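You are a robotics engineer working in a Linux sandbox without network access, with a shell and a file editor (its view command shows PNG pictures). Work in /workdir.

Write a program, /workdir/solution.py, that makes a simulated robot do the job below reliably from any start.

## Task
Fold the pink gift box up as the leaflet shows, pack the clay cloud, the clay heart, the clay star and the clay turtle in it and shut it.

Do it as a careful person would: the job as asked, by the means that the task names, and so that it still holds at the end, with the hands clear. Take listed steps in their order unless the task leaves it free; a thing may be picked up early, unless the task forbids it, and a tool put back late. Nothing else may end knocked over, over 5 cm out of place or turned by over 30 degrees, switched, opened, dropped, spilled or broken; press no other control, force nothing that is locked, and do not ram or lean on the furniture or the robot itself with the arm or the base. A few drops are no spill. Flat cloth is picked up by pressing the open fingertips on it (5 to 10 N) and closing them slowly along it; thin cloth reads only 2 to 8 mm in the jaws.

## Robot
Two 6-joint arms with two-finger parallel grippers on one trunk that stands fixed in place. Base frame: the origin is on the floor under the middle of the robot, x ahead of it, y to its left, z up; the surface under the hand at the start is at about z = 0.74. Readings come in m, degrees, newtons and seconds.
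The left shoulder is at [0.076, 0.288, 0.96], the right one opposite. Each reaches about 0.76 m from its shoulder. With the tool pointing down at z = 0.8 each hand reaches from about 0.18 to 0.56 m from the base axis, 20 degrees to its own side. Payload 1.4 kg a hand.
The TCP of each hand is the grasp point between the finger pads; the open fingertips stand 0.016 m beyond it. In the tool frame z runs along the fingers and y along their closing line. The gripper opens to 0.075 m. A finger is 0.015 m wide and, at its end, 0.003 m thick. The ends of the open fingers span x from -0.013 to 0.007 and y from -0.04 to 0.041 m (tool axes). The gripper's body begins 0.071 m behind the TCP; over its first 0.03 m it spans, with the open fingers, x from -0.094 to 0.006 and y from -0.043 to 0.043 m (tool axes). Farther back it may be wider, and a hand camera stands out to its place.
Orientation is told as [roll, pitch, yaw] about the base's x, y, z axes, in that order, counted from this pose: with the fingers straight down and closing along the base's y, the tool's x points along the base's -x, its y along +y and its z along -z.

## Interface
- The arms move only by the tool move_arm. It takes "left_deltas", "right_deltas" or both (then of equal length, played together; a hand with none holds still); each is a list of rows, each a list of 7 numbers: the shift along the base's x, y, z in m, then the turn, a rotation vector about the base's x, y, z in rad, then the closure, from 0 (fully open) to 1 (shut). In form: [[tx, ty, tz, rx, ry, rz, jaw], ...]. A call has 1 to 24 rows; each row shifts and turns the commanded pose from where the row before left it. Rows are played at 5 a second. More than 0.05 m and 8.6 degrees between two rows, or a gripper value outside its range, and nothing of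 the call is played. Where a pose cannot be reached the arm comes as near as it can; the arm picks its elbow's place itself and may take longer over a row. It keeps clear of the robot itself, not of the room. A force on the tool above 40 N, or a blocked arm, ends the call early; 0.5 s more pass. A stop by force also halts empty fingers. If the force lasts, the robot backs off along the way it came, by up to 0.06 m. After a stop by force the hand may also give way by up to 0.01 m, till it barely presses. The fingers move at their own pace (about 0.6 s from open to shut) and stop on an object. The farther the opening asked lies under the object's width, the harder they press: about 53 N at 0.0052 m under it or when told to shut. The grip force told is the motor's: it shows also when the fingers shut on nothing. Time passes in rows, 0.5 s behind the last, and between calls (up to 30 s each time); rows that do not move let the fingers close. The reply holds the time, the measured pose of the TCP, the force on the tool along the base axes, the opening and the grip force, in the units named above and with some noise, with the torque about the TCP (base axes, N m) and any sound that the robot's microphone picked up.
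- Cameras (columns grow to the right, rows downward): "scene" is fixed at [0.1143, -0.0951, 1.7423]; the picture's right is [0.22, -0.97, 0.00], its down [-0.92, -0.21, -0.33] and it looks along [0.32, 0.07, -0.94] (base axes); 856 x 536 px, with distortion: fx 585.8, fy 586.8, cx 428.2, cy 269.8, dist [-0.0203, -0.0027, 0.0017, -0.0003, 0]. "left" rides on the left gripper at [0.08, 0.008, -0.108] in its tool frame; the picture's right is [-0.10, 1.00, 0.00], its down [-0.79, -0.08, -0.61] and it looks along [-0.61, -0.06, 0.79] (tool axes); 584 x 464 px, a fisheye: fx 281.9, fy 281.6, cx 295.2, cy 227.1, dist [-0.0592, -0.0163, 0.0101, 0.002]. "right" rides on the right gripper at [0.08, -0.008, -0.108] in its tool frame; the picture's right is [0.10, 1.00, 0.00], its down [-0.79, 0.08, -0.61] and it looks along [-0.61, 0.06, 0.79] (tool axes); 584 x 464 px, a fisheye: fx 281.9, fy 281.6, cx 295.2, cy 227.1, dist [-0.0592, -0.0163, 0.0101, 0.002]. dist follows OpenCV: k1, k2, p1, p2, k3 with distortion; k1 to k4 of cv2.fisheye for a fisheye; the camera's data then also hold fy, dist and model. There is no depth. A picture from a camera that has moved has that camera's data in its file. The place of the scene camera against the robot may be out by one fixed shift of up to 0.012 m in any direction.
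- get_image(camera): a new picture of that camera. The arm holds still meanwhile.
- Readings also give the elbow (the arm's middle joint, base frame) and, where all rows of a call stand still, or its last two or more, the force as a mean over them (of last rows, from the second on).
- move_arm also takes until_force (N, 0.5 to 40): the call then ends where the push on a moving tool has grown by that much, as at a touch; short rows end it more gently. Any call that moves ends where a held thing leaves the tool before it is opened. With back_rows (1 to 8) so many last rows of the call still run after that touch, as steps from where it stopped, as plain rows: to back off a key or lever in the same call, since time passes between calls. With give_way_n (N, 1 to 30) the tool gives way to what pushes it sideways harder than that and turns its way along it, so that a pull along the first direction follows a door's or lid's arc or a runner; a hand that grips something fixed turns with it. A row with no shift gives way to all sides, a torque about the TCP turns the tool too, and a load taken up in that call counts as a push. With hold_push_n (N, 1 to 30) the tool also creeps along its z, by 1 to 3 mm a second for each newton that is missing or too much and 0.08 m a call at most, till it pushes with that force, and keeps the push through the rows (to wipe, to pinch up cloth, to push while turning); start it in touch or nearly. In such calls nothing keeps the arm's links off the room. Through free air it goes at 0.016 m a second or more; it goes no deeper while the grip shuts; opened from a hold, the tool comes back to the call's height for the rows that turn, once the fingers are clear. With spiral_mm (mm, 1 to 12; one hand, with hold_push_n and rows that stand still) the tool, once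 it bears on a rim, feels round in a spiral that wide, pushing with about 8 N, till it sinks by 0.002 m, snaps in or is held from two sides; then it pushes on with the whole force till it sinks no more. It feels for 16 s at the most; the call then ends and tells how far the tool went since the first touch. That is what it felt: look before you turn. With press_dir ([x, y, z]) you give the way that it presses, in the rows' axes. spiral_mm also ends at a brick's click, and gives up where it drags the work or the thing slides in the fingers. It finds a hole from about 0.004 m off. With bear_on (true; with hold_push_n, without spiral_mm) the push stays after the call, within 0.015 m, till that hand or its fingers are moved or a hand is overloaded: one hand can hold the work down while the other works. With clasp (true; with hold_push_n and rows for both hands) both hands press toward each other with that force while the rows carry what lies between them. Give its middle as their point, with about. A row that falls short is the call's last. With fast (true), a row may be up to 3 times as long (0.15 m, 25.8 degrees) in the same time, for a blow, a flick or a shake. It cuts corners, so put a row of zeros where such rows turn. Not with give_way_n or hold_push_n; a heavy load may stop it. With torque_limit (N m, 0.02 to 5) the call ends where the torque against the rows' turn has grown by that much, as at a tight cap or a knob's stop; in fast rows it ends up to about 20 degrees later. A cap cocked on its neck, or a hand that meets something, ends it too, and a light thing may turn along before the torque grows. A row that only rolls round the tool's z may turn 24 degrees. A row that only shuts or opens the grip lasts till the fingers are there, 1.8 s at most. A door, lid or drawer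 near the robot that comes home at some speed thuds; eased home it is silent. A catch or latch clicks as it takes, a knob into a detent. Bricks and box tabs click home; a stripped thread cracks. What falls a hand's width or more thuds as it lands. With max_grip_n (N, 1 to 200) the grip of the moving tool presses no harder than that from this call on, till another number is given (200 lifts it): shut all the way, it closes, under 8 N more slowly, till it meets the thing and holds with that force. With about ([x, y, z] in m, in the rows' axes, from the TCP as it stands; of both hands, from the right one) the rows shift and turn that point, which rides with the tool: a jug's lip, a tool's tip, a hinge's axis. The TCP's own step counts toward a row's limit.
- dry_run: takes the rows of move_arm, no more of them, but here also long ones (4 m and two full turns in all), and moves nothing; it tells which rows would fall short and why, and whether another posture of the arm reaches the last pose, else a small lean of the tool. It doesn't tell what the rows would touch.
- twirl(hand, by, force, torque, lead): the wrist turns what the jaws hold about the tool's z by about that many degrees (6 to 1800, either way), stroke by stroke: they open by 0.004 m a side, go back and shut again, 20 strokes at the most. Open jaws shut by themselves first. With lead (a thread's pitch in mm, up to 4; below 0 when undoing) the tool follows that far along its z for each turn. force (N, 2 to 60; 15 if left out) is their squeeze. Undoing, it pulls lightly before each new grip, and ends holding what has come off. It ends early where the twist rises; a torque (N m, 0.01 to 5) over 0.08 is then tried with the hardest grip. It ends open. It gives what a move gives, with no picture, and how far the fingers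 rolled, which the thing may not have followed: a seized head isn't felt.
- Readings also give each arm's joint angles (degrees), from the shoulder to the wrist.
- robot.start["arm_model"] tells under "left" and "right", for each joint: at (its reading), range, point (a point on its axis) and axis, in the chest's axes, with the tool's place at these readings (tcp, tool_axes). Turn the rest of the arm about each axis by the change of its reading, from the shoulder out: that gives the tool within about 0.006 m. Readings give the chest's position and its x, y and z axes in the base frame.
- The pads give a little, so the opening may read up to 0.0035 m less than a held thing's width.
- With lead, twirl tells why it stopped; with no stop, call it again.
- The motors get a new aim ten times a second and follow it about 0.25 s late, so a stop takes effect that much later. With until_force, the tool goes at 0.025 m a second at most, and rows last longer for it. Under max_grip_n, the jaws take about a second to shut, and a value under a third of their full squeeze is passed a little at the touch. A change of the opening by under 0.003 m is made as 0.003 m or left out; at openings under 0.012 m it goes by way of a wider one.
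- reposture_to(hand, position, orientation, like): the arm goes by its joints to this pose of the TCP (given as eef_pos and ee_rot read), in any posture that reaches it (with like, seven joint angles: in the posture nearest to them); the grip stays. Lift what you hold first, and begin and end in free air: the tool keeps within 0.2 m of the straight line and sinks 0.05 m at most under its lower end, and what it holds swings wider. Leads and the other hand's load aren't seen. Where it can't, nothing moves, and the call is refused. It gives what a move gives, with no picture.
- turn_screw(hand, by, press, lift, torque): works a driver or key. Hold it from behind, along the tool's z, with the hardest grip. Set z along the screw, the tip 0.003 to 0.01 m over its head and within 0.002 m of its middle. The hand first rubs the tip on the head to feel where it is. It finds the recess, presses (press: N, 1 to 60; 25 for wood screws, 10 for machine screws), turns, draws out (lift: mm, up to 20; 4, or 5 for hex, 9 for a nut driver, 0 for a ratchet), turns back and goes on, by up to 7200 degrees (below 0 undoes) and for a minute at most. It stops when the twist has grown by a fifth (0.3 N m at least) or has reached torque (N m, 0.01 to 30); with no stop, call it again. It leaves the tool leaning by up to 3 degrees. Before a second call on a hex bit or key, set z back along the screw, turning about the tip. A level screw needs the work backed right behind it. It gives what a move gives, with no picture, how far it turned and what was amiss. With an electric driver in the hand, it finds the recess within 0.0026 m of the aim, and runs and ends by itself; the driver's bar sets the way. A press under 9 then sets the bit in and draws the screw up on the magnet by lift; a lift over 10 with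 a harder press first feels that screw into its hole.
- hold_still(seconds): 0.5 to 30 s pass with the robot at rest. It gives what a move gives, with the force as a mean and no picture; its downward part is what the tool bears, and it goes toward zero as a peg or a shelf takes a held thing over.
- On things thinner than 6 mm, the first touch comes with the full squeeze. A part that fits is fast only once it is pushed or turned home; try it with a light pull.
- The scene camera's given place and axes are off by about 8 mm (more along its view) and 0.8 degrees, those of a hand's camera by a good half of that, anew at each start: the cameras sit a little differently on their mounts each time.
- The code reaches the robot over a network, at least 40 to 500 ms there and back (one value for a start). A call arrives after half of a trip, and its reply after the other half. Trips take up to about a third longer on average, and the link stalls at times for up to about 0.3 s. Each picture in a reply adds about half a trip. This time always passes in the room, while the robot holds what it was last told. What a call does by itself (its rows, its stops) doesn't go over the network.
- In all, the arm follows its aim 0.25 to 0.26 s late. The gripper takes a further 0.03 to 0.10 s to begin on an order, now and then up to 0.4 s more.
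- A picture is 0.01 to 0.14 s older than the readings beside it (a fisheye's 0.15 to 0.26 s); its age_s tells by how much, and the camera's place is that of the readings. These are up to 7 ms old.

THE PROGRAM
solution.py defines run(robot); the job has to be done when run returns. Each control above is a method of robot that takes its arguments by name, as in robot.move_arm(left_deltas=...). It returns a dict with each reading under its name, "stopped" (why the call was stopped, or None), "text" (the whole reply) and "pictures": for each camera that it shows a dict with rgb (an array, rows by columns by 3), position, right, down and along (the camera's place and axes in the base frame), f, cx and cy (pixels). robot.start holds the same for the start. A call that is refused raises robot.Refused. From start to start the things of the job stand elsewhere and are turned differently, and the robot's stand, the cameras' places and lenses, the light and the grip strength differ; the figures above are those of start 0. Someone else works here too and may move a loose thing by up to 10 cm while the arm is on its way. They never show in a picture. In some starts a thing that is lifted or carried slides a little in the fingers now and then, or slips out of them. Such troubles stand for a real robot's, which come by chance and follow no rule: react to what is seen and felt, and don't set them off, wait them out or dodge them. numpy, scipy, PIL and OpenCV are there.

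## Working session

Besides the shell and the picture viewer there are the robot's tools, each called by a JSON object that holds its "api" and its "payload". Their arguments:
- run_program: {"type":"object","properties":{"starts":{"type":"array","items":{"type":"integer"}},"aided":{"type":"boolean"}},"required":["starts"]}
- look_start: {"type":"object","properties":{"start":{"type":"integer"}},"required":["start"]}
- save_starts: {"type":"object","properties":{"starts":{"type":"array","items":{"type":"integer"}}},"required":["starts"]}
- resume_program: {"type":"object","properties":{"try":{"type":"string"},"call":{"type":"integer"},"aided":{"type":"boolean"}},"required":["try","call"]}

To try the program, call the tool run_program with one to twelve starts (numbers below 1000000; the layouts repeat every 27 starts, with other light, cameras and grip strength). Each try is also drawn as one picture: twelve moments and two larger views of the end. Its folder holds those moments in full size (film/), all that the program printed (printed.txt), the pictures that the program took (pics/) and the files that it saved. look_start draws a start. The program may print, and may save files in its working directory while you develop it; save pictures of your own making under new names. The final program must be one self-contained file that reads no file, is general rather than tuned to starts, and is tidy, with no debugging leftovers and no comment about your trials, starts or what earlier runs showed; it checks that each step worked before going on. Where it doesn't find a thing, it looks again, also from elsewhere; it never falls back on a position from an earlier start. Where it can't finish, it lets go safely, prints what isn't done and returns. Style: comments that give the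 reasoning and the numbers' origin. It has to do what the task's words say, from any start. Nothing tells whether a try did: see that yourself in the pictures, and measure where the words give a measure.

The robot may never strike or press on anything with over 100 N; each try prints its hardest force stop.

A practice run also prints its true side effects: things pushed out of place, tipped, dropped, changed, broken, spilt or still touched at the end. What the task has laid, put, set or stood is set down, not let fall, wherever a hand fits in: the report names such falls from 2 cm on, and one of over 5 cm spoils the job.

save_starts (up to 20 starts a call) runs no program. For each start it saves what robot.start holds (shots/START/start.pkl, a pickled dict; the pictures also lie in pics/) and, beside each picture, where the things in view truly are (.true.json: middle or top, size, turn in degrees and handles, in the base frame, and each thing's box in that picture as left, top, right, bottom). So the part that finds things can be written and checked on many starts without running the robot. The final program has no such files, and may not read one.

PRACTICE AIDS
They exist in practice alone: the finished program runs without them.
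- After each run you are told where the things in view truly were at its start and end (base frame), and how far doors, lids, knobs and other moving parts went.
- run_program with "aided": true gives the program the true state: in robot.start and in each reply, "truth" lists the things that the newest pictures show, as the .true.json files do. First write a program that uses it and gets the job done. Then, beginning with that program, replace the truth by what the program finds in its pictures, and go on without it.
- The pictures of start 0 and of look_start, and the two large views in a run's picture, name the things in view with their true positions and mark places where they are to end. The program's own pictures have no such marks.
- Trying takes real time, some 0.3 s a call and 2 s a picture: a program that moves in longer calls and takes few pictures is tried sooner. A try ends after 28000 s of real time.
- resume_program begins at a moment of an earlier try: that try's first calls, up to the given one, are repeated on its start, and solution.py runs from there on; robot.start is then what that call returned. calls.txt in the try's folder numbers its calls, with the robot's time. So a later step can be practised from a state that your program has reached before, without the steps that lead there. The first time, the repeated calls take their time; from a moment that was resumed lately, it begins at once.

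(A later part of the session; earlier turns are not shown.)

```bash
cd /workdir; cat src/d_sight.py
```

```text
# ---------------------------------------------------------------------------
# Seeing. One Kalman filter holds the card's place and creases together with
# the errors of the arms' readings and of the cameras' places. It is fed with
# the edges of the pink card, which each picture is searched for near where
# the filter expects them.
# ---------------------------------------------------------------------------
PLACE, CREASES = slice(0, 3), slice(3, 17)
TILT = slice(59, 62)  # a hand that holds the light card may lift and tip it a little
# For each hand: lasting errors of the joints, errors of this posture only, and the camera's mount.
ERRORS = {"left": slice(17, 35), "right": slice(35, 53), "scene": slice(53, 59)}
POSTURE = np.radians([0.12, 0.15, 0.15, 0.35, 0.35, 0.35])
HAND_SPREAD = [*np.radians([1.8, 1.2, 1.2, 3.3, 3, 3]), *POSTURE, *[0.0013] * 3, *[0.006] * 3]
SPREAD = np.array([0.015, 0.015, 0.07, *[0.004] * 14, *HAND_SPREAD * 2, *[0.008] * 3, *[0.014] * 3, *[1e-4] * 3])
FIGURE_HEIGHT = 0.018


def lineage(name):
    return [name] + lineage(PANELS[name].parent) if name else []


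CARRIED_BY = np.array([[fold in lineage(name) for fold in FOLDS] for name in NAMES])


def sample(image, pixels, outside):
    return cv2.remap(image.astype("float32"), pixels.astype("float32"), None, cv2.INTER_LINEAR, borderValue=outside)


def twists(axes, pivots):
    """For turns about these axes: the turn, and the speed of the point at the origin."""
    return np.hstack([axes, np.cross(pivots, axes)])


class Picture(View):
    """A picture sorted into pink, unknown (the robot is in the way) and the rest."""

    def __init__(self, picture, arm, blockers):
        super().__init__(picture)
        self.arm, self.joints = arm, arm and arm.joints
        self.errors = ERRORS[arm.name if arm else "scene"]
        rgb = cv2.GaussianBlur(self.rgb.astype("float32"), (0, 0), 0.8)
        self.magenta = rgb @ np.float32([1, -2, 1])
        red, green, blue = np.moveaxis(np.log(rgb + 4), -1, 0)
        # A colour cast trades red for blue, so their sum tells the card (0.39) from the table (0) in any light.
        vivid = np.ptp(rgb, axis=-1) > 14
        self.colours = {"heart": vivid & (red - green > 0.95), "star": vivid & (green - blue > 0.65) & (red > green),
                        "turtle": vivid & (green - red > 0.2) & (green - blue > 0.2),
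                        "cloud": vivid & (blue - red > 0.1) & (green - blue < 0.1)}
        self.pink = vivid & (red + blue - 2 * green > 0.22) & (red - green > 0.18) & ~self.colours["heart"]
        bright = rgb.max(-1)
        coloured = self.pink | np.any(list(self.colours.values()), 0)
        self.dark = (bright < 0.36 * np.percentile(bright, 88)) & ~coloured
        arms = np.zeros(bright.shape, "uint8")
        for *place, radius in moved(blockers, inverse(self.frame)):
            if place[2] > 0.03:
                size = (radius + 0.012) * self.focal[0] / (norm(place) if self.fisheye else place[2])
                cv2.circle(arms, tuple(map(int, self.project(np.array(place)))), int(size), 1, -1)
        self.unknown = self.dark | (arms > 0) & ~coloured

    def fingertips(self, expected):
        """The pixels of the two open fingertips: the top of the black that rises from below."""
        found = []
        for centre in expected:
            steps = np.arange(-30, 30, 0.25)
            patch = sample(self.rgb[..., 0], centre + np.stack(np.meshgrid(steps, steps), -1), 0)
            parts = ndimage.label(patch < np.percentile(patch, [2, 70]).mean())[0]
            rows, columns = np.nonzero(parts == np.bincount(parts[-1], parts[-1] > 0).argmax())
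            found.append(centre + [steps[columns[rows < rows.min() + 8]].mean(), steps[rows.min()]])
        return np.array(found)


class Edges:
    """Where a picture should show pink card end: against the room, or at a cut edge, which shows grey."""

    def __init__(self, card, camera, picture):
        eye, frames = camera[:3, 3], card.onto[EDGE_PANEL]
        face = CARD * (apply(card.into, eye)[EDGE_PANEL, 2] > CARD / 2)
        local = EDGE_POINT + np.where(EDGE_CUT, face, CARD / 2)[:, None] * UP
        points = np.einsum("nij,nj->ni", frames[:, :3, :3], local) + frames[:, :3, 3]
        normals = np.einsum("nij,nj->ni", frames[:, :3, :3], EDGE_NORMAL)
        rays, far = unit(points - eye), norm(points - eye)
        tangents = np.cross(frames[:, :3, 2], normals)
        across = unit(np.cross(tangents, rays))
        across *= np.sign(dot(across, normals))[:, None]
        points = points + across * (CARD / 2 * ~EDGE_CUT)[:, None]  # a crease is round

        def pixels(points):
            return picture.project(apply(inverse(camera), points))

        centres = pixels(points)
        outward = unit(pixels(points + 1e-4 * tangents) - centres + 1e-9)[:, ::-1] * [1, -1]
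        scale = dot(pixels(points + 1e-4 * across) - centres, outward) / 1e-4  # pixels for each m
        outward, scale = outward * np.sign(scale)[:, None], np.abs(scale) + 1e-6
        aside = across * (0.003 + 2.5 / scale.clip(100))[:, None]
        inside, outside = card.ranges(eye, points - aside), card.ranges(eye, points + aside)
        grey = CARD * np.maximum(0, -dot(normals, rays)) * EDGE_CUT * scale
        shown = ((card.ranges(eye, points) > 1 - 0.004 / far) & (inside < np.inf) & ((outside == np.inf) | (grey > 1.6))
                 & ((points - eye) @ camera[:3, 2] > 0.25 * far)
                 & (centres > 2).all(1) & (centres < np.array(picture.pink.shape[::-1]) - 3).all(1))
        self.picture, self.panels, self.free = picture, EDGE_PANEL[shown], outside[shown] == np.inf
        self.centres, self.outward, self.scale, self.grey = centres[shown], outward[shown], scale[shown], grey[shown]
        self.edgeways = np.abs(dot(frames[:, :3, 2], rays))[shown] < 0.2  # such a face is too thin to show its colour
        self.levers = np.hstack([np.cross(points, across), across])[shown] * self.scale[:, None]

    def along(self, image, steps, outside=0):
        return sample(image, self.centres[:, None] + steps[..., None] * self.outward[:, None], outside)

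    def find(self, widths):
        """For each point, how many pixels farther out the likeliest end of pink lies; nan if there is none."""
        picture, most = self.picture, int(2.5 * widths.max()) + 2
        steps = np.arange(-most, most + 1.0)
        drop = self.along(picture.magenta, steps - 1) - self.along(picture.magenta, steps + 1)
        share = drop / np.maximum(self.along(picture.magenta, steps - 2.5), 15)
        beyond = steps + self.grey[:, None] + 4
        fits = ((drop >= np.maximum(np.roll(drop, 1, 1), np.roll(drop, -1, 1))) & (share > 0.2)
                & (self.along(picture.pink, steps - 2.5) > 0.6) & (self.along(picture.unknown, beyond, 1) < 0.4)
                & ((self.along(picture.pink, beyond) < 0.4) | ~self.free[:, None]))
        scores = fits * np.minimum(share, 0.45) * np.exp(-0.5 * (steps / widths[:, None]) ** 2)
        rows, best = np.arange(len(scores)), scores[:, 1:-1].argmax(1) + 1
        before, peak, after = (drop[rows, best + k] for k in (-1, 0, 1))
        fine = np.clip(0.5 * (before - after) / (before - 2 * peak + after - 1e-6), -0.5, 0.5)
        return np.where(scores[rows, best] > 0.01, steps[best] + fine, np.nan)

    def verdict(self):
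        """How many points the picture bears out, and how many it belies."""
        slack = 2.5 + 0.0015 * self.scale
        steps = np.column_stack([-slack, slack + self.grey + 1])
        pink = self.along(self.picture.pink, steps) > 0.5
        known = self.along(self.picture.unknown, steps, 1) < 0.5
        met = np.abs(self.find(np.full(len(slack), 2.5))) < slack
        wrong = known[:, 0] & ~pink[:, 0] & ~self.edgeways | self.free & pink[:, 1]
        lineless = ~self.free & pink.all(1) & (self.grey > 2.5)
        return met.sum(), (wrong & ~met).sum() + 0.5 * (lineless & ~met).sum()


class Figure:
    """A clay figure as seen: its middle, the ground that it covers around that, and how unsure its place is."""
    radius = 0.024

    def __init__(self, place, ground, spread):
        self.place, self.ground, self.spread = place, ground, spread

    def awkwardness(self, yaw):
        """For jaws that close across this yaw: it is best to take it where it is narrow and its flanks are parallel."""
        along, across = (self.ground @ about(UP, yaw))[:, :2].T
        widths = [np.ptp(across[np.abs(along - middle) < 0.004]) if (np.abs(along - middle) < 0.004).any() else 0
                  for middle in (-0.005, 0.005)]
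        return (max(widths) + abs(widths[0] - widths[1])) / 0.1


Fit = collections.namedtuple("Fit", "score right wrong state covariance")


class Sight(Rig):
    def __init__(self, robot):
        super().__init__(robot)
        self.state, self.covariance = np.zeros(len(SPREAD)), np.diag(SPREAD ** 2)
        self.card = None
        self.figures = {}
        self.taken = set()  # names of the figures that are in a hand or packed, and not looked for
        self.leaflet = None
        self.wall = 0.45  # the table's left end may stand at a wall; the left arm's foot needs this much room
        self.holder = None  # how a hand holds the card by a wall, if one does

    @staticmethod
    def card_of(state, flat=False):
        height, *tilt = state[TILT] * (not flat)
        frame = pose(turn([*tilt, 0]) @ about(UP, np.degrees(state[2])), [*state[:2], TABLE + height])
        return Card(frame, dict(zip(FOLDS, np.degrees(state[CREASES]))))

    def camera(self, picture, state=None):
        """The camera's true pose, and how it moves with each of its errors."""
        errors = (self.state if state is None else state)[picture.errors]
        if picture.arm:
            chain = picture.arm.chain
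            tool, points, axes = chain.forward(picture.joints + errors[:6] + errors[6:12])
            moves = [twists(axes, np.array([chain.foot, *points, points[3]]))] * 2
            # The fingertips are seen, so the camera's mount can only be turned about them.
            pivot, mount = tool @ shift(TIP), shift(-TIP) @ picture.arm.mount
        else:
            pivot, mount, moves = picture.frame, np.eye(4), []
        axes = pivot[:3, :3].T
        moves += [np.hstack([0 * axes, axes]), twists(axes, pivot[:3, 3])]
        return pivot @ pose(turn(errors[-3:]), errors[-6:-3]) @ mount, np.vstack(moves)

    def fit(self, picture, mean, covariance):
        """Iterated Kalman update; the search for edges narrows from round to round."""
        state, prior = mean.copy(), np.linalg.inv(covariance)
        for number in range(10):
            card, (camera, moves) = self.card_of(state), self.camera(picture, state)
            edges = Edges(card, camera, picture)
            if len(edges.panels) < 5:
                return Fit(0, 0, 0, mean, covariance)
            hinges = np.array([card.axes(name) for name in FOLDS])
            slopes = np.zeros((len(edges.panels), len(state)))
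            shifts, turns = edges.levers[:, 3:], edges.levers @ twists(np.eye(3), card.frame[:3, 3]).T
            slopes[:, PLACE] = np.column_stack([shifts[:, :2], turns[:, 2]])
            slopes[:, TILT] = np.column_stack([shifts[:, 2], turns[:, :2]])
            slopes[:, CREASES] = edges.levers @ twists(-hinges[:, :3, 1], hinges[:, :3, 3]).T * CARRIED_BY[edges.panels]
            slopes[:, picture.errors] = -edges.levers @ moves.T
            widths = np.clip(np.sqrt(dot(slopes @ covariance, slopes)).clip(max=22) * 1.3 * 0.68 ** number, 1.6, None)
            misses = edges.find(widths)
            found, misses, step = np.isfinite(misses), np.nan_to_num(misses), 0 * state
            # Neighbouring points share their errors, so each counts as three times as unsure as it is.
            noise = 9 * (0.6 ** 2 + (0.0006 * edges.scale) ** 2) + widths ** 2
            for _ in range(4):
                weights = found / noise / (1 + ((misses - slopes @ step) / widths) ** 2) ** 2
                information = prior + slopes.T * weights @ slopes
                step = np.linalg.solve(information, slopes.T @ (weights * misses) + prior @ (mean - state))
            state = state + step
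        right, wrong = Edges(self.card_of(state), self.camera(picture, state)[0], picture).verdict()
        return Fit(right - 2 * wrong, right, wrong, state, np.linalg.inv(information))

    def reset(self, index, value, spread, state=None, covariance=None):
        """The filter's state with some of its parts known anew."""
        state = (self.state if state is None else state).copy()
        covariance = (self.covariance if covariance is None else covariance).copy()
        index = np.arange(len(state))[index]
        covariance[index], covariance[:, index] = 0, 0
        state[index], covariance[index, index] = value, np.square(spread)
        return state, covariance

    def seeds(self, pictures, around, far, turned):
        """The few places within this distance and turn that put most of the card on pink."""
        shape = Card(np.eye(4), self.card.angles if self.card else None)
        points = np.vstack([apply(shape.frames[name], 0.8 * panel.rim[::2] + 0.2 * panel.rim.mean(0))
                            for name, panel in PANELS.items()])
        steps = np.linspace(-far, far, 25)
        places = around + np.array(list(itertools.product(steps, steps, np.arange(-turned, turned + 1, 6))))
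        scores = np.zeros(len(places))
        for picture in pictures:
            worth = cv2.GaussianBlur(np.where(picture.pink, 1.0, -1.5 * ~picture.unknown), (0, 0), 4)
            frames = inverse(self.camera(picture)[0]) @ place_at(*places.T)
            for part in np.array_split(np.arange(len(places)), 1 + len(places) // 3000):
                scores[part] += sample(worth, picture.project(apply(frames[part], points)), 0).sum(1)
        found = []
        for _ in range(3):
            found.append(places[scores.argmax()])
            scores[norm((places - found[-1]) / [0.03, 0.03, 15]) < 1] = -np.inf
        return [place * [1, 1, np.pi / 180] for place in found]

    @staticmethod
    def good(fit):
        return fit.wrong <= 0.16 * fit.right + 2

    def study(self, picture, far=0.12, turned=30):
        """Fits the card to a picture; tells whether it is there as believed, or within this distance and turn."""
        if picture.arm:
            self.state, self.covariance = self.reset(picture.errors.start + np.arange(6, 12), 0, POSTURE)
        self.state, self.covariance = self.reset(TILT, 0, [0.005, 0.05, 0.05] if self.holder else 1e-4)
        best = self.fit_creases(picture, self.state, self.covariance)
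        if not self.good(best):
            fits = [self.fit_creases(picture, *self.reset(PLACE, seed, [0.012, 0.012, 0.07]))
                    for seed in self.seeds([picture], flat_place(self.card.frame), far, turned)]
            best = max([fit for fit in fits if fit.right > 45] + [best], key=lambda fit: fit.score)
        if self.good(best):
            self.state, self.covariance = best.state, best.covariance
            self.card = self.card_of(self.state, flat=True)
        for arm in self.arms:
            arm.offsets = self.state[ERRORS[arm.name]][:12].reshape(2, 6).sum(0)
        return self.good(best)

    def fit_creases(self, picture, *prior):
        """Like fit, but a crease that is all but unknown is tried at several angles."""
        best = self.fit(picture, *prior)
        for index in np.flatnonzero(np.diag(prior[1])[CREASES] > np.radians(20) ** 2) + CREASES.start:
            fits = [self.fit(picture, *self.reset([index], angle, 0.2, *prior))
                    for angle in np.radians(np.arange(0, 101, 20))]
            scores = [fit.score for fit in fits]
            if np.ptp(scores) > 12 and max(scores) > best.score:
                best = fits[np.argmax(scores)]
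                prior = self.reset([index], best.state[index], 0.15, *prior)
        return best

    def believe(self, card, spread=0.003, loose=(), doubt=7):
        """After a deed: the card should now be like this, give or take this far, and some degrees in changed creases."""
        self.state[PLACE] = flat_place(card.frame) * [1, 1, np.pi / 180]
        self.covariance[PLACE, PLACE] += np.diag([1, 1, 60]) * spread ** 2
        for index, name in enumerate(FOLDS, CREASES.start):
            if name in loose or abs(card.angles[name] - self.card.angles[name]) > 0.5:
                self.state, self.covariance = self.reset([index], np.radians(card.angles[name]), np.radians(doubt))
            elif card.angles[name] > 5:
                self.covariance[index, index] += np.radians(0.7) ** 2
        self.card = self.card_of(self.state, flat=True)

    def picture(self, arm, picture=None):
        name = arm.name if arm else "scene"
        if picture is None:
            if arm:
                self.wait(0.5)  # a hand's picture is a quarter of a second old
            picture = self.robot.get_image(camera=name)["pictures"][name]
        return Picture(picture, arm, np.vstack([other.balls() for other in self.arms if other is not arm]))

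    def look(self, arm, strict=True, **search):
        """Looks with a hand's camera, or with the scene's; gives the names of the figures seen."""
        picture = self.picture(arm)
        self.believe(self.card, 0.001)
        found, seen = self.study(picture, **search), self.spot_figures(picture)
        if strict and not found:
            raise Trouble("the card does not look as it should")
        return seen

    def mount_camera(self, arm, pictures):
        """Shifts the camera's mount till the open fingertips are where the pictures show them."""
        tips = TIP + np.array([[0.006, side * (arm.opening / 2 + 0.0025), 0] for side in (1, -1)])
        expected = pictures[0].project(apply(inverse(arm.mount), tips))
        pixels = np.median([picture.fingertips(expected) for picture in pictures], 0)
        rays = pictures[0].rays(pixels) @ arm.mount[:3, :3].T
        across = np.eye(3) - rays[:, :, None] * rays[:, None]
        place = np.linalg.solve(across.sum(0), np.einsum("kij,kj->i", across, tips))
        if norm(place - arm.mount[:3, 3]) < 0.025:
            arm.mount = pose(arm.mount[:3, :3], place)

    def fit_all(self, pictures, state):
        """Learns anew from these pictures; gives their score, how many of them fit, and the filter's state."""
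        covariance, fits = np.diag(SPREAD ** 2), []
        for picture in pictures:
            if picture.arm:
                state, covariance = self.reset(picture.errors.start + np.arange(6, 12), 0, POSTURE, state, covariance)
            fit = self.fit(picture, state, covariance)
            if self.good(fit):
                state, covariance = fit.state, fit.covariance
                fits.append(fit)
        return sum(fit.score for fit in fits), len(fits), state, covariance

    def find_blank(self, pictures):
        """Searches the table for the flat blank, and learns the arms' errors from its known cut."""
        outcomes, seeds = [], []
        for x, y, heading in self.seeds(pictures[:3], np.array([0.4, 0, 0]), 0.24, 177):
            # Turned end for end about a point 0.07 m toward the lid, the blank covers nearly the same ground.
            seeds += [(x, y, heading), (x + 0.14 * np.cos(heading), y + 0.14 * np.sin(heading), heading + np.pi)]
        for seed in seeds:
            outcomes.append(self.fit_all(pictures, self.reset(PLACE, seed, 0, 0 * SPREAD)[0]))
            if outcomes[-1][1] == len(pictures):
                break
        score, count, state, covariance = max(outcomes, key=lambda outcome: outcome[0])
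        if count < 0.7 * len(pictures) or score < 300:
            raise Trouble("the flat blank is not to be seen")
        state[2] = (state[2] + np.pi) % (2 * np.pi) - np.pi
        self.state, self.covariance, self.card = state, covariance, self.card_of(state)
        for arm in self.arms:
            arm.offsets = state[ERRORS[arm.name]][:6].copy()

    def spot_figures(self, picture):
        """Notes the figures that this picture shows better than they were known, or elsewhere; gives their names."""
        camera, seen = self.camera(picture)[0], []

        def on_table(pixels):
            rays = picture.rays(pixels) @ camera[:3, :3].T
            far = (TABLE + FIGURE_HEIGHT / 2 + 0.001 - camera[2, 3]) / np.minimum(rays[:, 2], -1e-3)
            return camera[:3, 3] + far[:, None] * rays, far, rays

        for name, mask in picture.colours.items():
            parts = ndimage.label(ndimage.binary_closing(mask, iterations=2))[0]
            sizes = np.bincount(parts.ravel())
            for part in np.argsort(-sizes[1:])[:4] + 1 if name not in self.taken else ():
                blob = parts == part
                pixels = np.argwhere(blob)[:, ::-1]
                (place,), (far,), (ray,) = on_table([pixels.mean(0)])
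                # From above a figure covers some 10 square cm, from the side 5.
                area = len(pixels) * (far / picture.focal[0]) ** 2
                if len(pixels) < 14 or not 2e-4 < area < 25e-4 or not (0.1 < place[0] < 0.9 and abs(place[1]) < 0.7):
                    continue
                ring = ndimage.binary_dilation(blob, iterations=4) & ~ndimage.binary_dilation(blob)
                hidden = picture.dark[ring].mean() > 0.08 or area < 4.5e-4 or blob[[0, -1]].any() or blob[:, [0, -1]].any()
                spread = 0.001 + 0.012 * far / ray[2] ** 2 + 0.012 * hidden
                known = self.figures.get(name)
                if not known or spread < 1.3 * known.spread or norm(place - known.place) > 2 * (spread + known.spread):
                    self.figures[name] = Figure(place, on_table(pixels)[0] - place, spread)
                seen.append(name)
                break
        return seen

    def find_leaflet(self, pictures):
        """Triangulates its print, and gives those points. It stands like a tent, 0.4 m wide; it counts as a block."""
        sift, features, points = cv2.SIFT_create(contrastThreshold=0.02), [], [np.zeros((0, 3))]
        for picture in pictures:
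            mask = ~ndimage.binary_dilation(ndimage.binary_opening(picture.unknown, iterations=3), iterations=5)
            spots, marks = sift.detectAndCompute(cv2.cvtColor(picture.rgb, cv2.COLOR_RGB2GRAY), mask.astype("uint8"))
            if len(spots) > 10:
                camera = self.camera(picture)[0]
                features.append((camera[:3, 3], picture.rays([spot.pt for spot in spots]) @ camera[:3, :3].T, marks))
        for (a, rays, marks), (b, others, more) in itertools.combinations(features, 2):
            # Only rays that lie in one plane with both cameras can meet.
            unlike = cdist(marks, more) + 1e4 * (np.abs(unit(np.cross(b - a, rays)) @ others.T) > 0.02)
            first, second = np.sort(unlike, 1)[:, :2].T
            matched = (first < 0.7 * second) & (first < 230)
            rays, others = rays[matched], others[unlike.argmin(1)[matched]]
            normals = np.cross(rays, others)
            far = dot(np.cross(b - a, others), normals) / (dot(normals, normals) + 1e-12)
            points.append((a + far[:, None] * rays)[(far > 0.1) & (norm(normals) > 0.15)])
        points = np.vstack(points)
        points = points[((points > [0.36, -0.8, TABLE + 0.02]) & (points < [1.15, 0.8, TABLE + 0.3])).all(1)]
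        chance, best = np.random.default_rng(0), np.zeros((0, 3))
        for _ in range(400 * (len(points) > 20)):
            a, b, c = points[chance.choice(len(points), 3, replace=False)]
            normal = unit(np.cross(b - a, c - a) + 1e-12)
            near = points[(np.abs((points - a) @ normal) < 0.012) & (norm(points - a) < 0.45)]
            if abs(normal[2]) < 0.6 and len(near) > len(best):
                best = near
        best = best[(cdist(best, best) < 0.05).sum(1) > 3]
        if len(best) < 20:
            return best[:0]
        normal = np.linalg.svd(best - best.mean(0), full_matrices=False)[2][2]
        normal *= -np.sign(normal[2])  # the board leans back
        axes = np.array([unit(normal[:2]), unit(normal[1::-1] * [-1, 1])])
        foot = (best.mean(0) @ normal - TABLE * normal[2]) / norm(normal[:2])
        along = best[:, :2] @ axes[1]
        offsets = along - along[:, None]
        fitting = (offsets >= 0) & (offsets < 0.43)
        printed = fitting[fitting.sum(1).argmax()]
        low, high = along[printed].min(), along[printed].max()
        rim = max(0.015, 0.4 - (high - low))
        self.leaflet = axes, np.array([[foot - 0.005, low - rim], [foot + 0.2, high + rim]])
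        return best[printed]

    def from_room(self, points):
        """How far these points are from the wall and from the leaflet, which is 0.29 m high at most and leans back."""
        back = 0.2 * (points[..., 2] - TABLE)
        if self.leaflet is None:
            beside = 0.52 + back - points[..., 0]  # till it is found, keep to the near half of the table
        else:
            axes, (low, high) = self.leaflet
            local = points[..., :2] @ axes.T - back[..., None] * [1, 0]
            beside = norm(np.maximum(np.maximum(low - local, local - high), 0))
        return np.minimum(np.maximum(beside, points[..., 2] - TABLE - 0.29), self.wall - points[..., 1])
```

```bash
cd /workdir; cat dev/rl.py dev/x_log.py dev/build.sh; cut -c1-220 runs/063_start2/log.txt | head -80
```

```text
# helpers for real-run logs
import pickle,sys,time,types,glob
for f in sorted(glob.glob('/workdir/src/[a-g]_*.py')): exec(compile(open(f).read(),f,'exec'))
np.set_printoptions(suppress=True,linewidth=200,precision=2)
class Loader(pickle.Unpickler):
    def persistent_load(s,n): return globals()[n]
def load(p): return Loader(open(p,'rb')).load()
def rundir(r): return r if r.startswith('/') else '/workdir/runs/'+r
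def logs(r):
    L=load(rundir(r)+'/log.pkl'); F=sorted(glob.glob(rundir(r)+'/pics/*.png'),key=lambda p:int(p.split('/')[-1].split('_')[0]))
    for e,f in zip(L['looks'][::-1],F[::-1]): e['file']=f
    return L
def start(r): return pickle.load(open('/workdir/shots/%d/start.pkl'%(int(r.split('start' if 'start' in r else 'tw')[1])%27),'rb'))
def job(r,n=None):
    ns=sorted(int(p.split('job')[-1][:-4]) for p in glob.glob(rundir(r)+'/job*.pkl')); n=max(k for k in ns if n is None or k<=n)
    return load(rundir(r)+'/job%d.pkl'%n)
def pic(S,r,e):
    for a in S.arms: a.joints,a.goal,a.offsets,mount,a.opening,a.wanted_opening=e['arms'][a.name]
    p=dict(e['pic'])
    if 'rgb' not in p: p['rgb']=cv2.imread(e['file'])[...,::-1].copy()
    P=Picture(p,{'left':S.left,'right':S.right}.get(e['cam']),np.vstack([a.balls() for a in S.arms if a.name!=e['cam']])); P.entry=e; return P
def draw(S,p,state=None,tag=''):
    state=S.state if state is None else state
    im=p.rgb[...,::-1].copy(); e=Edges(S.card_of(state),S.camera(p,state)[0],p)
    if len(e.panels):
        m=e.find(np.full(len(e.panels),2.5))
        for c,f,x in zip(e.centres,e.free,m): cv2.circle(im,tuple((c*16).astype(int)),18,((0,200,0) if f else (255,128,0)) if abs(x)<2.5 else (0,0,255),-1,cv2.LINE_AA,4)
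    im=cv2.resize(im,(584,464)); cv2.putText(im,'%d %s'%(p.entry['n'],tag),(4,18),0,.6,(0,255,255),2); return im
def sheet(ims,path='/workdir/pics/a.jpg',cols=3,scale=1):
    ims=ims+[0*ims[0]]*(-len(ims)%cols); im=np.vstack([np.hstack(ims[i:i+cols]) for i in range(0,len(ims),cols)]); cv2.imwrite(path,cv2.resize(im,None,fx=scale,fy=scale,interpolation=cv2.INTER_AREA))
def show(r,ns,scale=.8,cols=3):
    L=logs(r); ims=[]
    for e in L['looks']:
        if e['n'] in ns:
            S=job(r,max(e['n'],60)) if not r.startswith('/') else Job(types.SimpleNamespace(start=start(r))); p=pic(S,r,e)
            for a in S.arms: a.mount=e['arms'][a.name][3]
            ims.append(draw(S,p,e.get('post',S.state)))
    sheet(ims,scale=scale,cols=cols)
def moves(r,a,b,hand):
    for m in logs(r)['moves']:
        if a<=m['n']<=b:
            R=m['r']; T,F,pt,op,off=m['aim'][hand]; q=np.radians(R[hand+'_joint angles'] if hand+'_joint angles' in R else R[hand+'_joints'])[Chain.REAL]
            ch=Chain(start(r)['arm_model'][hand],np.array(start(r)['chest position'])); tool=pose(Rotation.from_euler('xyz',R[hand+'_ee_rot'],degrees=True).as_matrix()@TOOL_DOWN,R[hand+'_eef_pos']); tool=ch.forward(ch.solve(tool)[0]+off)[0]
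            print(m['n'],'/'.join(m['by'][-2:]),'tip',((apply(tool,TIP)-[0,0,TABLE])*1e3).round(),'off',((apply(tool,TIP)-apply(T,TIP))*1e3).round(),'z',tool[:3,2],'q',np.degrees(q).round(),'F',F.round(),R[hand+'_contact_force'],'op %.1f'%(R[hand+'_opening']*1e3),'g',R[hand+'_gripper_force'])
def fingers(r,a,b,hand,truth=True):
    """both fingertips in the box's true axes (mm)"""
    L=logs(r); ch=Chain(start(r)['arm_model'][hand],np.array(start(r)['chest position']))
    for m in L['moves']:
        if a<=m['n']<=b:
            R=m['r']; T,F,pt,op,off=m['aim'][hand]; tool=pose(Rotation.from_euler('xyz',R[hand+'_ee_rot'],degrees=True).as_matrix()@TOOL_DOWN,R[hand+'_eef_pos']); tool=ch.forward(ch.solve(tool)[0]+off)[0]
            e=([e for e in L['looks'] if 'place' in e['truth']][:1]+[e for e in L['looks'] if e['n']<=m['n'] and 'place' in e['truth']])[-1]; B=inverse(place_at(*e['truth']['place']) if truth else m['card'][0]); o=R[hand+'_opening']
            f=lambda t,o: sorted([tuple((apply(B@t,TIP+[0,s*o/2,0])*1e3).round().astype(int).tolist()) for s in (1,-1)])
            print(m['n'],m['by'][-1],*f(tool,o),'aim',*f(T,op),'F',(B[:3,:3]@F).round(1),(-B[:3,:3]@R[hand+'_contact_force']).round(1),'op %.1f'%(o*1e3),'g',R[hand+'_gripper_force'])


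# ---- development logging ----
import pickle, builtins, os, traceback, time
np.set_printoptions(suppress=True,linewidth=200,precision=3)
GUARD=globals().get('GUARD',True); LOG=globals().get('LOG','log.txt'); STOP=globals().get('STOP',None); RESUME=globals().get('RESUME',None); SAVE=globals().get('SAVE','')
def log(*a): builtins.print(*a,file=open(LOG,'a'))
def print(*a):
    log(*a)
    if LOG=='log.txt': builtins.print(' '.join(map(str,a))[:130])
TRUE_={'front wall':'front','wall top':'rim','inner wall':'inner','back wall':'back','lid flap':'flap','left lid wing':'left wing','right lid wing':'right wing'}
def short(k): return ''.join(w[0] for w in k.split()) if ' ' in k else k
def parse(T):
    out={'angles':{},'figs':{}}
    for t in T or ():
        n=t['name']
        if n=='pink gift box': out['place']=np.array([*t['centre'][:2],(t['yaw']+270)%360-180]); out['tilt']=t['tilt']
        elif n.startswith('clay'): out['figs'][n[5:]]=np.array(t['centre'])
        elif 'now' in t: out['angles'][TRUE_.get(n[14:],n[14:])]=t['now']
    return out
class Counted:
    def __init__(s,robot,n=0): s.r=robot; s.n=n; s.start=robot.start; s.Refused=robot.Refused; s.clock=0; s.truth=None; s.moves=[]; s.job=None
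    def __getattr__(s,k):
        def f(**kw):
            s.n+=1; r=getattr(s.r,k)(**kw); s.clock=r.get('clock',s.clock)
            if k=='get_image': s.truth=r.get('truth'); s.pic={a:b for a,b in r['pictures'][kw['camera']].items() if a!='rgb' or SAVE}
            elif k!='dry_run':
                ex={a:b for a,b in r.items() if not a.startswith(('left_','right_','chest','left joints','right joints')) and a not in('text','clock','truth','pictures','stops so far') and not a.startswith(('stopped in','head pan','hardest press')) and b}
                if ex: log('   !!',s.n,str(ex)[:300])
                fr=[f.name for f in traceback.extract_stack()[:-1] if f.name not in('play','move','work','run','<lambda>','f','<module>')][-3:]
                s.moves.append(dict(n=s.n,clock=s.clock,by=fr,r={a:b for a,b in r.items() if a.startswith(('left_','right_'))},card=s.job.card and (s.job.card.frame,s.job.card.angles),aim={a.name:(a.aim.tool,a.force,a.point,a.wanted_opening,a.offsets) for a in s.job.arms}))
            return r
        return f
LOOKS=[]
_picture=Sight.picture
def picture(s,arm,pic=None):
    p=_picture(s,arm,pic); r=s.robot; p.truth=parse(r.truth)
    p.entry=dict(n=r.n,cam=arm.name if arm else 'scene',pic=r.pic,truth=p.truth,arms={a.name:(a.joints,a.goal,a.offsets,a.mount,a.opening,a.wanted_opening) for a in s.arms}); LOOKS.append(p.entry); return p
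Sight.picture=picture
def errors(s,T):
    d=flat_place(s.card.frame)-T.get('place',flat_place(s.card.frame)); d[2]=(d[2]+180)%360-180
    return d,{k:s.card.angles[k]-v for k,v in T['angles'].items()}
_fit=Sight.fit; FITS=[]
def fit(s,*a): FITS.append(_fit(s,*a)); return FITS[-1]
Sight.fit=fit
_study=Sight.study
def study(s,p,**k):
    p.entry['prior']=(s.state.copy(),s.covariance.copy()); p.entry['held']=bool(s.holder); FITS.clear(); t=time.time(); ok=_study(s,p,**k); T=p.truth; d,da=errors(s,T); p.entry['post']=s.state.copy(); f=max(FITS,key=lambda f:f.score)
    log('   look',s.robot.n,p.entry['cam'][0],'ok' if ok else 'BAD','%d/%d'%(f.right,f.wrong),*(['x%d'%len(FITS)] if len(FITS)>1 else []),(d*[1e3,1e3,1]).round().astype(int),*(['tilt',T['tilt']] if T.get('tilt',0)>1 else []),' '.join('%s=%.0f%+.0f'%(short(k),T['angles'][k],v) for k,v in da.items() if abs(v)>3.5))
    if GUARD and 'place' in T and T['tilt']<4 and (not ok or norm(d[:2])>.016 or abs(d[2])>5 or max(map(abs,da.values()),default=0)>15):
        log('   GUARD'); s.state,s.covariance=p.entry['prior']; s.state,s.covariance=s.reset(PLACE,T['place']*[1,1,np.pi/180],[.004,.004,.015])
        for k,v in T['angles'].items(): s.state,s.covariance=s.reset([3+FOLDS.index(k)],np.radians(v),.02)
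        f=_fit(s,p,s.state,s.covariance); log('   refit %d/%d'%(f.right,f.wrong))
        if f.wrong<.4*f.right: s.state,s.covariance=f.state,f.covariance
        s.card=s.card_of(s.state,True); ok=True
        for a in s.arms: a.offsets=s.state[ERRORS[a.name]][:12].reshape(2,6).sum(0)
    return ok
Sight.study=study
_choose=Worker.choose
def choose(s,*a,**k):
    t=time.time(); p=_choose(s,*a,**k); w,h=p.way,p.helper
    log('   plan',getattr(w,'name',''),w.arm.name,flat_place(p.frame).round(2),'score %.2f'%p.score,h and (h.wall,round(h.cost,2)),'%.1fs'%(time.time()-t)); return p
Worker.choose=choose
_allows=Worker.robot_allows
def allows(s,*a):
    ok=_allows(s,*a)
    if not ok: log('   refused by dry run')
    return ok
Worker.robot_allows=allows
def peek(s,arm,tag):
    s.robot.get_image(camera=arm.name if arm else 'scene'); T=parse(s.robot.truth); LOOKS.append(dict(n=s.robot.n,cam=arm.name if arm else 'scene',pic=s.robot.pic,truth=T,arms={a.name:(a.joints,a.goal,a.offsets,a.mount,a.opening,a.wanted_opening) for a in s.arms}))
    d,da=errors(s,T); log('   peek',s.robot.n,tag,(d*[1e3,1e3,1]).round().astype(int),'tilt',T.get('tilt'),' '.join('%s=%.0f'%(short(k),v) for k,v in sorted(T['angles'].items()) if abs(v)>3))
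if globals().get('PEEK'):
    def wrap(cls,name,when):
        f=getattr(cls,name)
        def g(s,*a,**k):
            if name=='wait':
                f(s,*a,**k)
                if a[0]>=DWELL: peek(s,s.holder and s.other(s.holder.arm) if 'crease' in [x.name for x in traceback.extract_stack()] else s.holder and s.holder.arm,'dwell')
                return
            peek(s,a[0],name); return f(s,*a,**k)
        setattr(cls,name,g)
    wrap(Worker,'clamp',0); wrap(Rig,'wait',1)
if globals().get('STEERPEEK'):
    _steer=Rig.steer
    def steer(s,arm,*a,**k):
        f=_steer(s,arm,*a,**k); peek(s,arm,'steer'); return f
    Rig.steer=steer
    _loosely=Rig.loosely
    def loosely(s,arm,*a,**k):
        _loosely(s,arm,*a,**k)
        if traceback.extract_stack()[-2].name=='lock': peek(s,arm,'squeeze op %.1f g %.1f'%(arm.opening*1e3,arm.grip))
    Rig.loosely=loosely
    _off=Worker.lift_off
    def off(s,arm):
        if traceback.extract_stack()[-2].name in('lock','shut'): peek(s,arm,'off')
        _off(s,arm)
    Worker.lift_off=off
    _leave=Worker.open_and_leave
    def leave(s,arm):
        if 'front' in [x.name for x in traceback.extract_stack()]: peek(s,arm,'leave')
        _leave(s,arm)
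    Worker.open_and_leave=leave
if globals().get('MOVEPEEK'):
    _move=Rig.move
    def move(s,paths,*a,**k):
        _move(s,paths,*a,**k); st=[x.name for x in traceback.extract_stack()[-3:-1]]
        if st[1] in MOVEPEEK or st[1]=='loosely' and st[0] in MOVEPEEK: peek(s,None,'move')
    Rig.move=move
_rebase=Arm.rebase
def rebase(s):
    miss=gap(s.chain.forward(s.goal)[0],s.reading)
    if norm(miss*[1,1,1,.2,.2,.2])>.008: log('   rebase',JOB.robot.n,s.name,(miss[:3]*1e3).round(),np.degrees(miss[3:]).round(1))
    _rebase(s)
Arm.rebase=rebase
_withdraw=Job.withdraw; TROUBLES=[]
def withdraw(s):
    e=sys.exc_info()
    if e[2]: TROUBLES.append(1); log('   at',s.robot.n,[(f.name,f.lineno) for f in traceback.extract_tb(e[2])[1:]])
    _withdraw(s)
Job.withdraw=withdraw
import sys
_next=Job.next_step
def dump(s): pickle.dump(dict(looks=LOOKS,moves=s.robot.moves),open(SAVE+'log.pkl','wb'))
def next_step(s):
    step=_next(s); r=s.robot; T=parse(r.truth)
    if s.card:
        log('  state',flat_place(s.card.frame).round(3),' '.join('%s=%.0f'%(short(k),a) for k,a in s.card.angles.items() if abs(a)>3))
        if step and ('aside' in step[0] or 'pack' in step[0] or 'first' in step[0]):
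            for e in LOOKS: T['figs'].update(e['truth']['figs'])
            log('  figs',' '.join('%s %s%s'%(k,(f.place[:2]*1e3).round().astype(int),((f.place-T['figs'].get(k,f.place))[:2]*1e3).round().astype(int)) for k,f in s.figures.items()))
        if len(LOOKS)==13 and not RESUME: log('  survey',(errors(s,LOOKS[0]['truth'])[0]*[1e3,1e3,1]).round(),'leaflet',s.leaflet and (np.array([s.leaflet[1][0],[s.leaflet[1][0,0],s.leaflet[1][1,1]]])@s.leaflet[0]).ravel().round(2),'left_end %.2f'%s.left_end,[np.degrees(a.offsets).round(1).tolist() for a in s.arms])
    log('STEP',r.n,'t=%.0f'%r.clock,step and step[0]); dump(s)
    s.robot=None; pickle.dump(s,open(SAVE+'job%d.pkl'%r.n,'wb')) if not SAVE else None; s.robot=r
    if STOP and step and STOP(s,r,step[0]): print('DEV STOP before',step[0]); raise SystemExit_
    return step
Job.next_step=next_step
class Loader(pickle.Unpickler):
    def find_class(s,m,n): return globals()[n] if n in('Job','Arm','Chain','Card','Figure','Way','Stance') else super().find_class(m,n)
def _reduce(s):
    return dict.fromkeys,([],),None
class Saver(pickle.Pickler):
    def persistent_id(s,o): return o.__name__ if isinstance(o,type) and o.__name__ in('Job','Arm','Chain','Card','Figure','Way','Stance') else None
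Loader.persistent_load=lambda s,n: globals()[n]
_dump=pickle.dump
class pickle_:
    load=staticmethod(lambda f: Loader(f).load()); dump=staticmethod(lambda o,f: Saver(f).dump(o))
pickle=pickle_
_init=Job.__init__
def init(s,robot):
    global RESUME
    if isinstance(RESUME,list):
        def dist(c):
            L=[m for m in pickle.load(open('/workdir/runs/%s/log.pkl'%c[0],'rb'))['moves'] if m['n']<=c[1]][-1]
            return abs(L['clock']-robot.start['clock'])/100+sum(norm(np.subtract(L['r'][k],robot.start[k])) for k in('left_eef_pos','right_eef_pos'))*10
        RESUME=min(RESUME,key=dist); log('resumed',RESUME)
    if RESUME:
        s.__dict__.update(pickle.load(open('/workdir/runs/%s/job%d.pkl'%RESUME,'rb')).__dict__); s.robot=Counted(robot,RESUME[1])
        s.fickle=0
        for a in s.arms if not getattr(s,'mid',None) else (): a.doubts=[1,1/2,1/3]
    else: _init(s,Counted(robot))
    s.robot.job=s; globals()['JOB']=s
Job.__init__=init
_lock=Folder.lock
def lock(s,arm,stance):
    r=s.robot; s.mid=(arm,stance); log('MID',r.n); s.robot=None
    if not SAVE: pickle.dump(s,open('job%d.pkl'%r.n,'wb'))
    s.robot=r; s.mid=None; _lock(s,arm,stance)
Folder.lock=lock
_next2=Job.next_step
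def next2(s):
    if getattr(s,'mid',None): m=s.mid; return 'rolling the front over',lambda: s.lock(*m),['front','rim','inner']
    return _next2(s)
Job.next_step=next2
_run=run
class SystemExit_(Exception): pass
def run(robot):
    try: _run(robot)
    except SystemExit_: pass
    except Exception: print(traceback.format_exc()[-1200:])
    dump(JOB)
if globals().get('NOPACK'):
    _next3=Job.next_step
    def next3(s):
        if s.card and s.locked and s.card.angles['flap']>60: s.taken=set(FIGURES)
        return _next3(s)
    Job.next_step=next3
#!/bin/sh
# build.sh [python line with dev settings]   |   build.sh final
cd /workdir; cat src/[a-g]_*.py > solution.py
[ "$1" = final ] || { echo "$1" >> solution.py; cat dev/x_log.py >> solution.py; }
python3 -m py_compile solution.py
STEP 0 t=0 finding the things
  state [  0.338  -0.063 -13.209] 
  figs heart [369 204][ 10 -10] star [ 725 -243][-16 -25] turtle [ 501 -278][-13 -15] cloud [519 196][  5 -13]
  survey [-1. -8. -2.] leaflet [0.57 0.03 0.58 0.49] left_end 0.41 [[-2.0, -0.7, 0.5, -3.4, -0.2, 0.1], [-3.4, 0.6, 0.2, 2.5, -2.6, -1.1]]
STEP 41 t=59 putting the heart aside
   look 44 l ok 130/13 [-1 -9 -2] 
   look 47 l ok 56/0 [ -1 -10  -2] 
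   look 62 l ok 113/2 [ -1 -10  -2] 
  state [  0.338  -0.065 -12.974] 
  figs heart [338 387][ 16 -11] star [ 725 -243][-16 -25] turtle [ 501 -278][-13 -15] cloud [516 191][  2 -18]
STEP 62 t=97 putting the cloud aside
   look 66 l ok 71/13 [  0 -10  -2] 
   look 83 l ok 77/4 [  0 -10  -2] 
  state [  0.339  -0.065 -13.107] 
  figs heart [341 387][ 19 -11] star [ 725 -243][-16 -25] turtle [ 501 -278][-13 -15] cloud [417 388][ 13 -11]
STEP 83 t=136 putting the star aside
   look 87 r ok 23/0 [ -1 -10  -2] 
   look 95 r ok 69/0 [-1 -9 -3] 
   look 98 r ok 79/1 [ -1 -10  -2] 
Trouble in putting the star aside: the star is not in the right hand
   at 103 [('<lambda>', 2196), ('put_aside', 2092), ('carry', 2048), ('check_figure', 2071)]
   look 110 s ok 127/1 [ -2 -10  -2] 
   look 113 l ok 165/12 [ -1 -10  -2] 
   look 117 r ok 188/9 [-2 -9 -2] 
  state [  0.338  -0.064 -13.372] 
  figs heart [341 387][ 19 -11] star [ 583 -251][-15 -18] turtle [ 500 -276][-14 -13] cloud [417 388][ 13 -11]
STEP 118 t=200 putting the star aside
   look 121 r ok 71/1 [-2 -9 -2] 
Trouble in putting the star aside: the star is not in the right hand
   at 129 [('<lambda>', 2196), ('put_aside', 2092), ('carry', 2048), ('check_figure', 2071)]
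   look 136 s ok 126/1 [ -3 -11  -2] 
   look 139 l ok 165/10 [ -1 -10  -2] 
   look 143 r ok 189/9 [ -2 -10  -2] 
  state [  0.338  -0.065 -13.379] 
  figs heart [341 387][ 19 -11] star [ 589 -251][-15 -20] turtle [ 500 -277][-14 -14] cloud [417 388][ 13 -11]
STEP 144 t=244 putting the star aside
   look 147 r ok 69/0 [ -2 -10  -2] 
Trouble in putting the star aside: the star is not in the right hand
   at 152 [('<lambda>', 2196), ('put_aside', 2092), ('carry', 2048), ('check_figure', 2071)]
   look 159 s ok 125/1 [ -2 -12  -2] 
   look 162 l ok 164/11 [ -1 -11  -3] 
   look 166 r ok 190/8 [ -2 -10  -2] 
  state [  0.338  -0.065 -13.495] 
  figs heart [341 387][ 19 -11] star [ 595 -249][-15 -20] turtle [ 500 -277][-14 -14] cloud [417 388][ 13 -11]
STEP 167 t=287 putting the star aside
DEV STOP before putting the star aside
```

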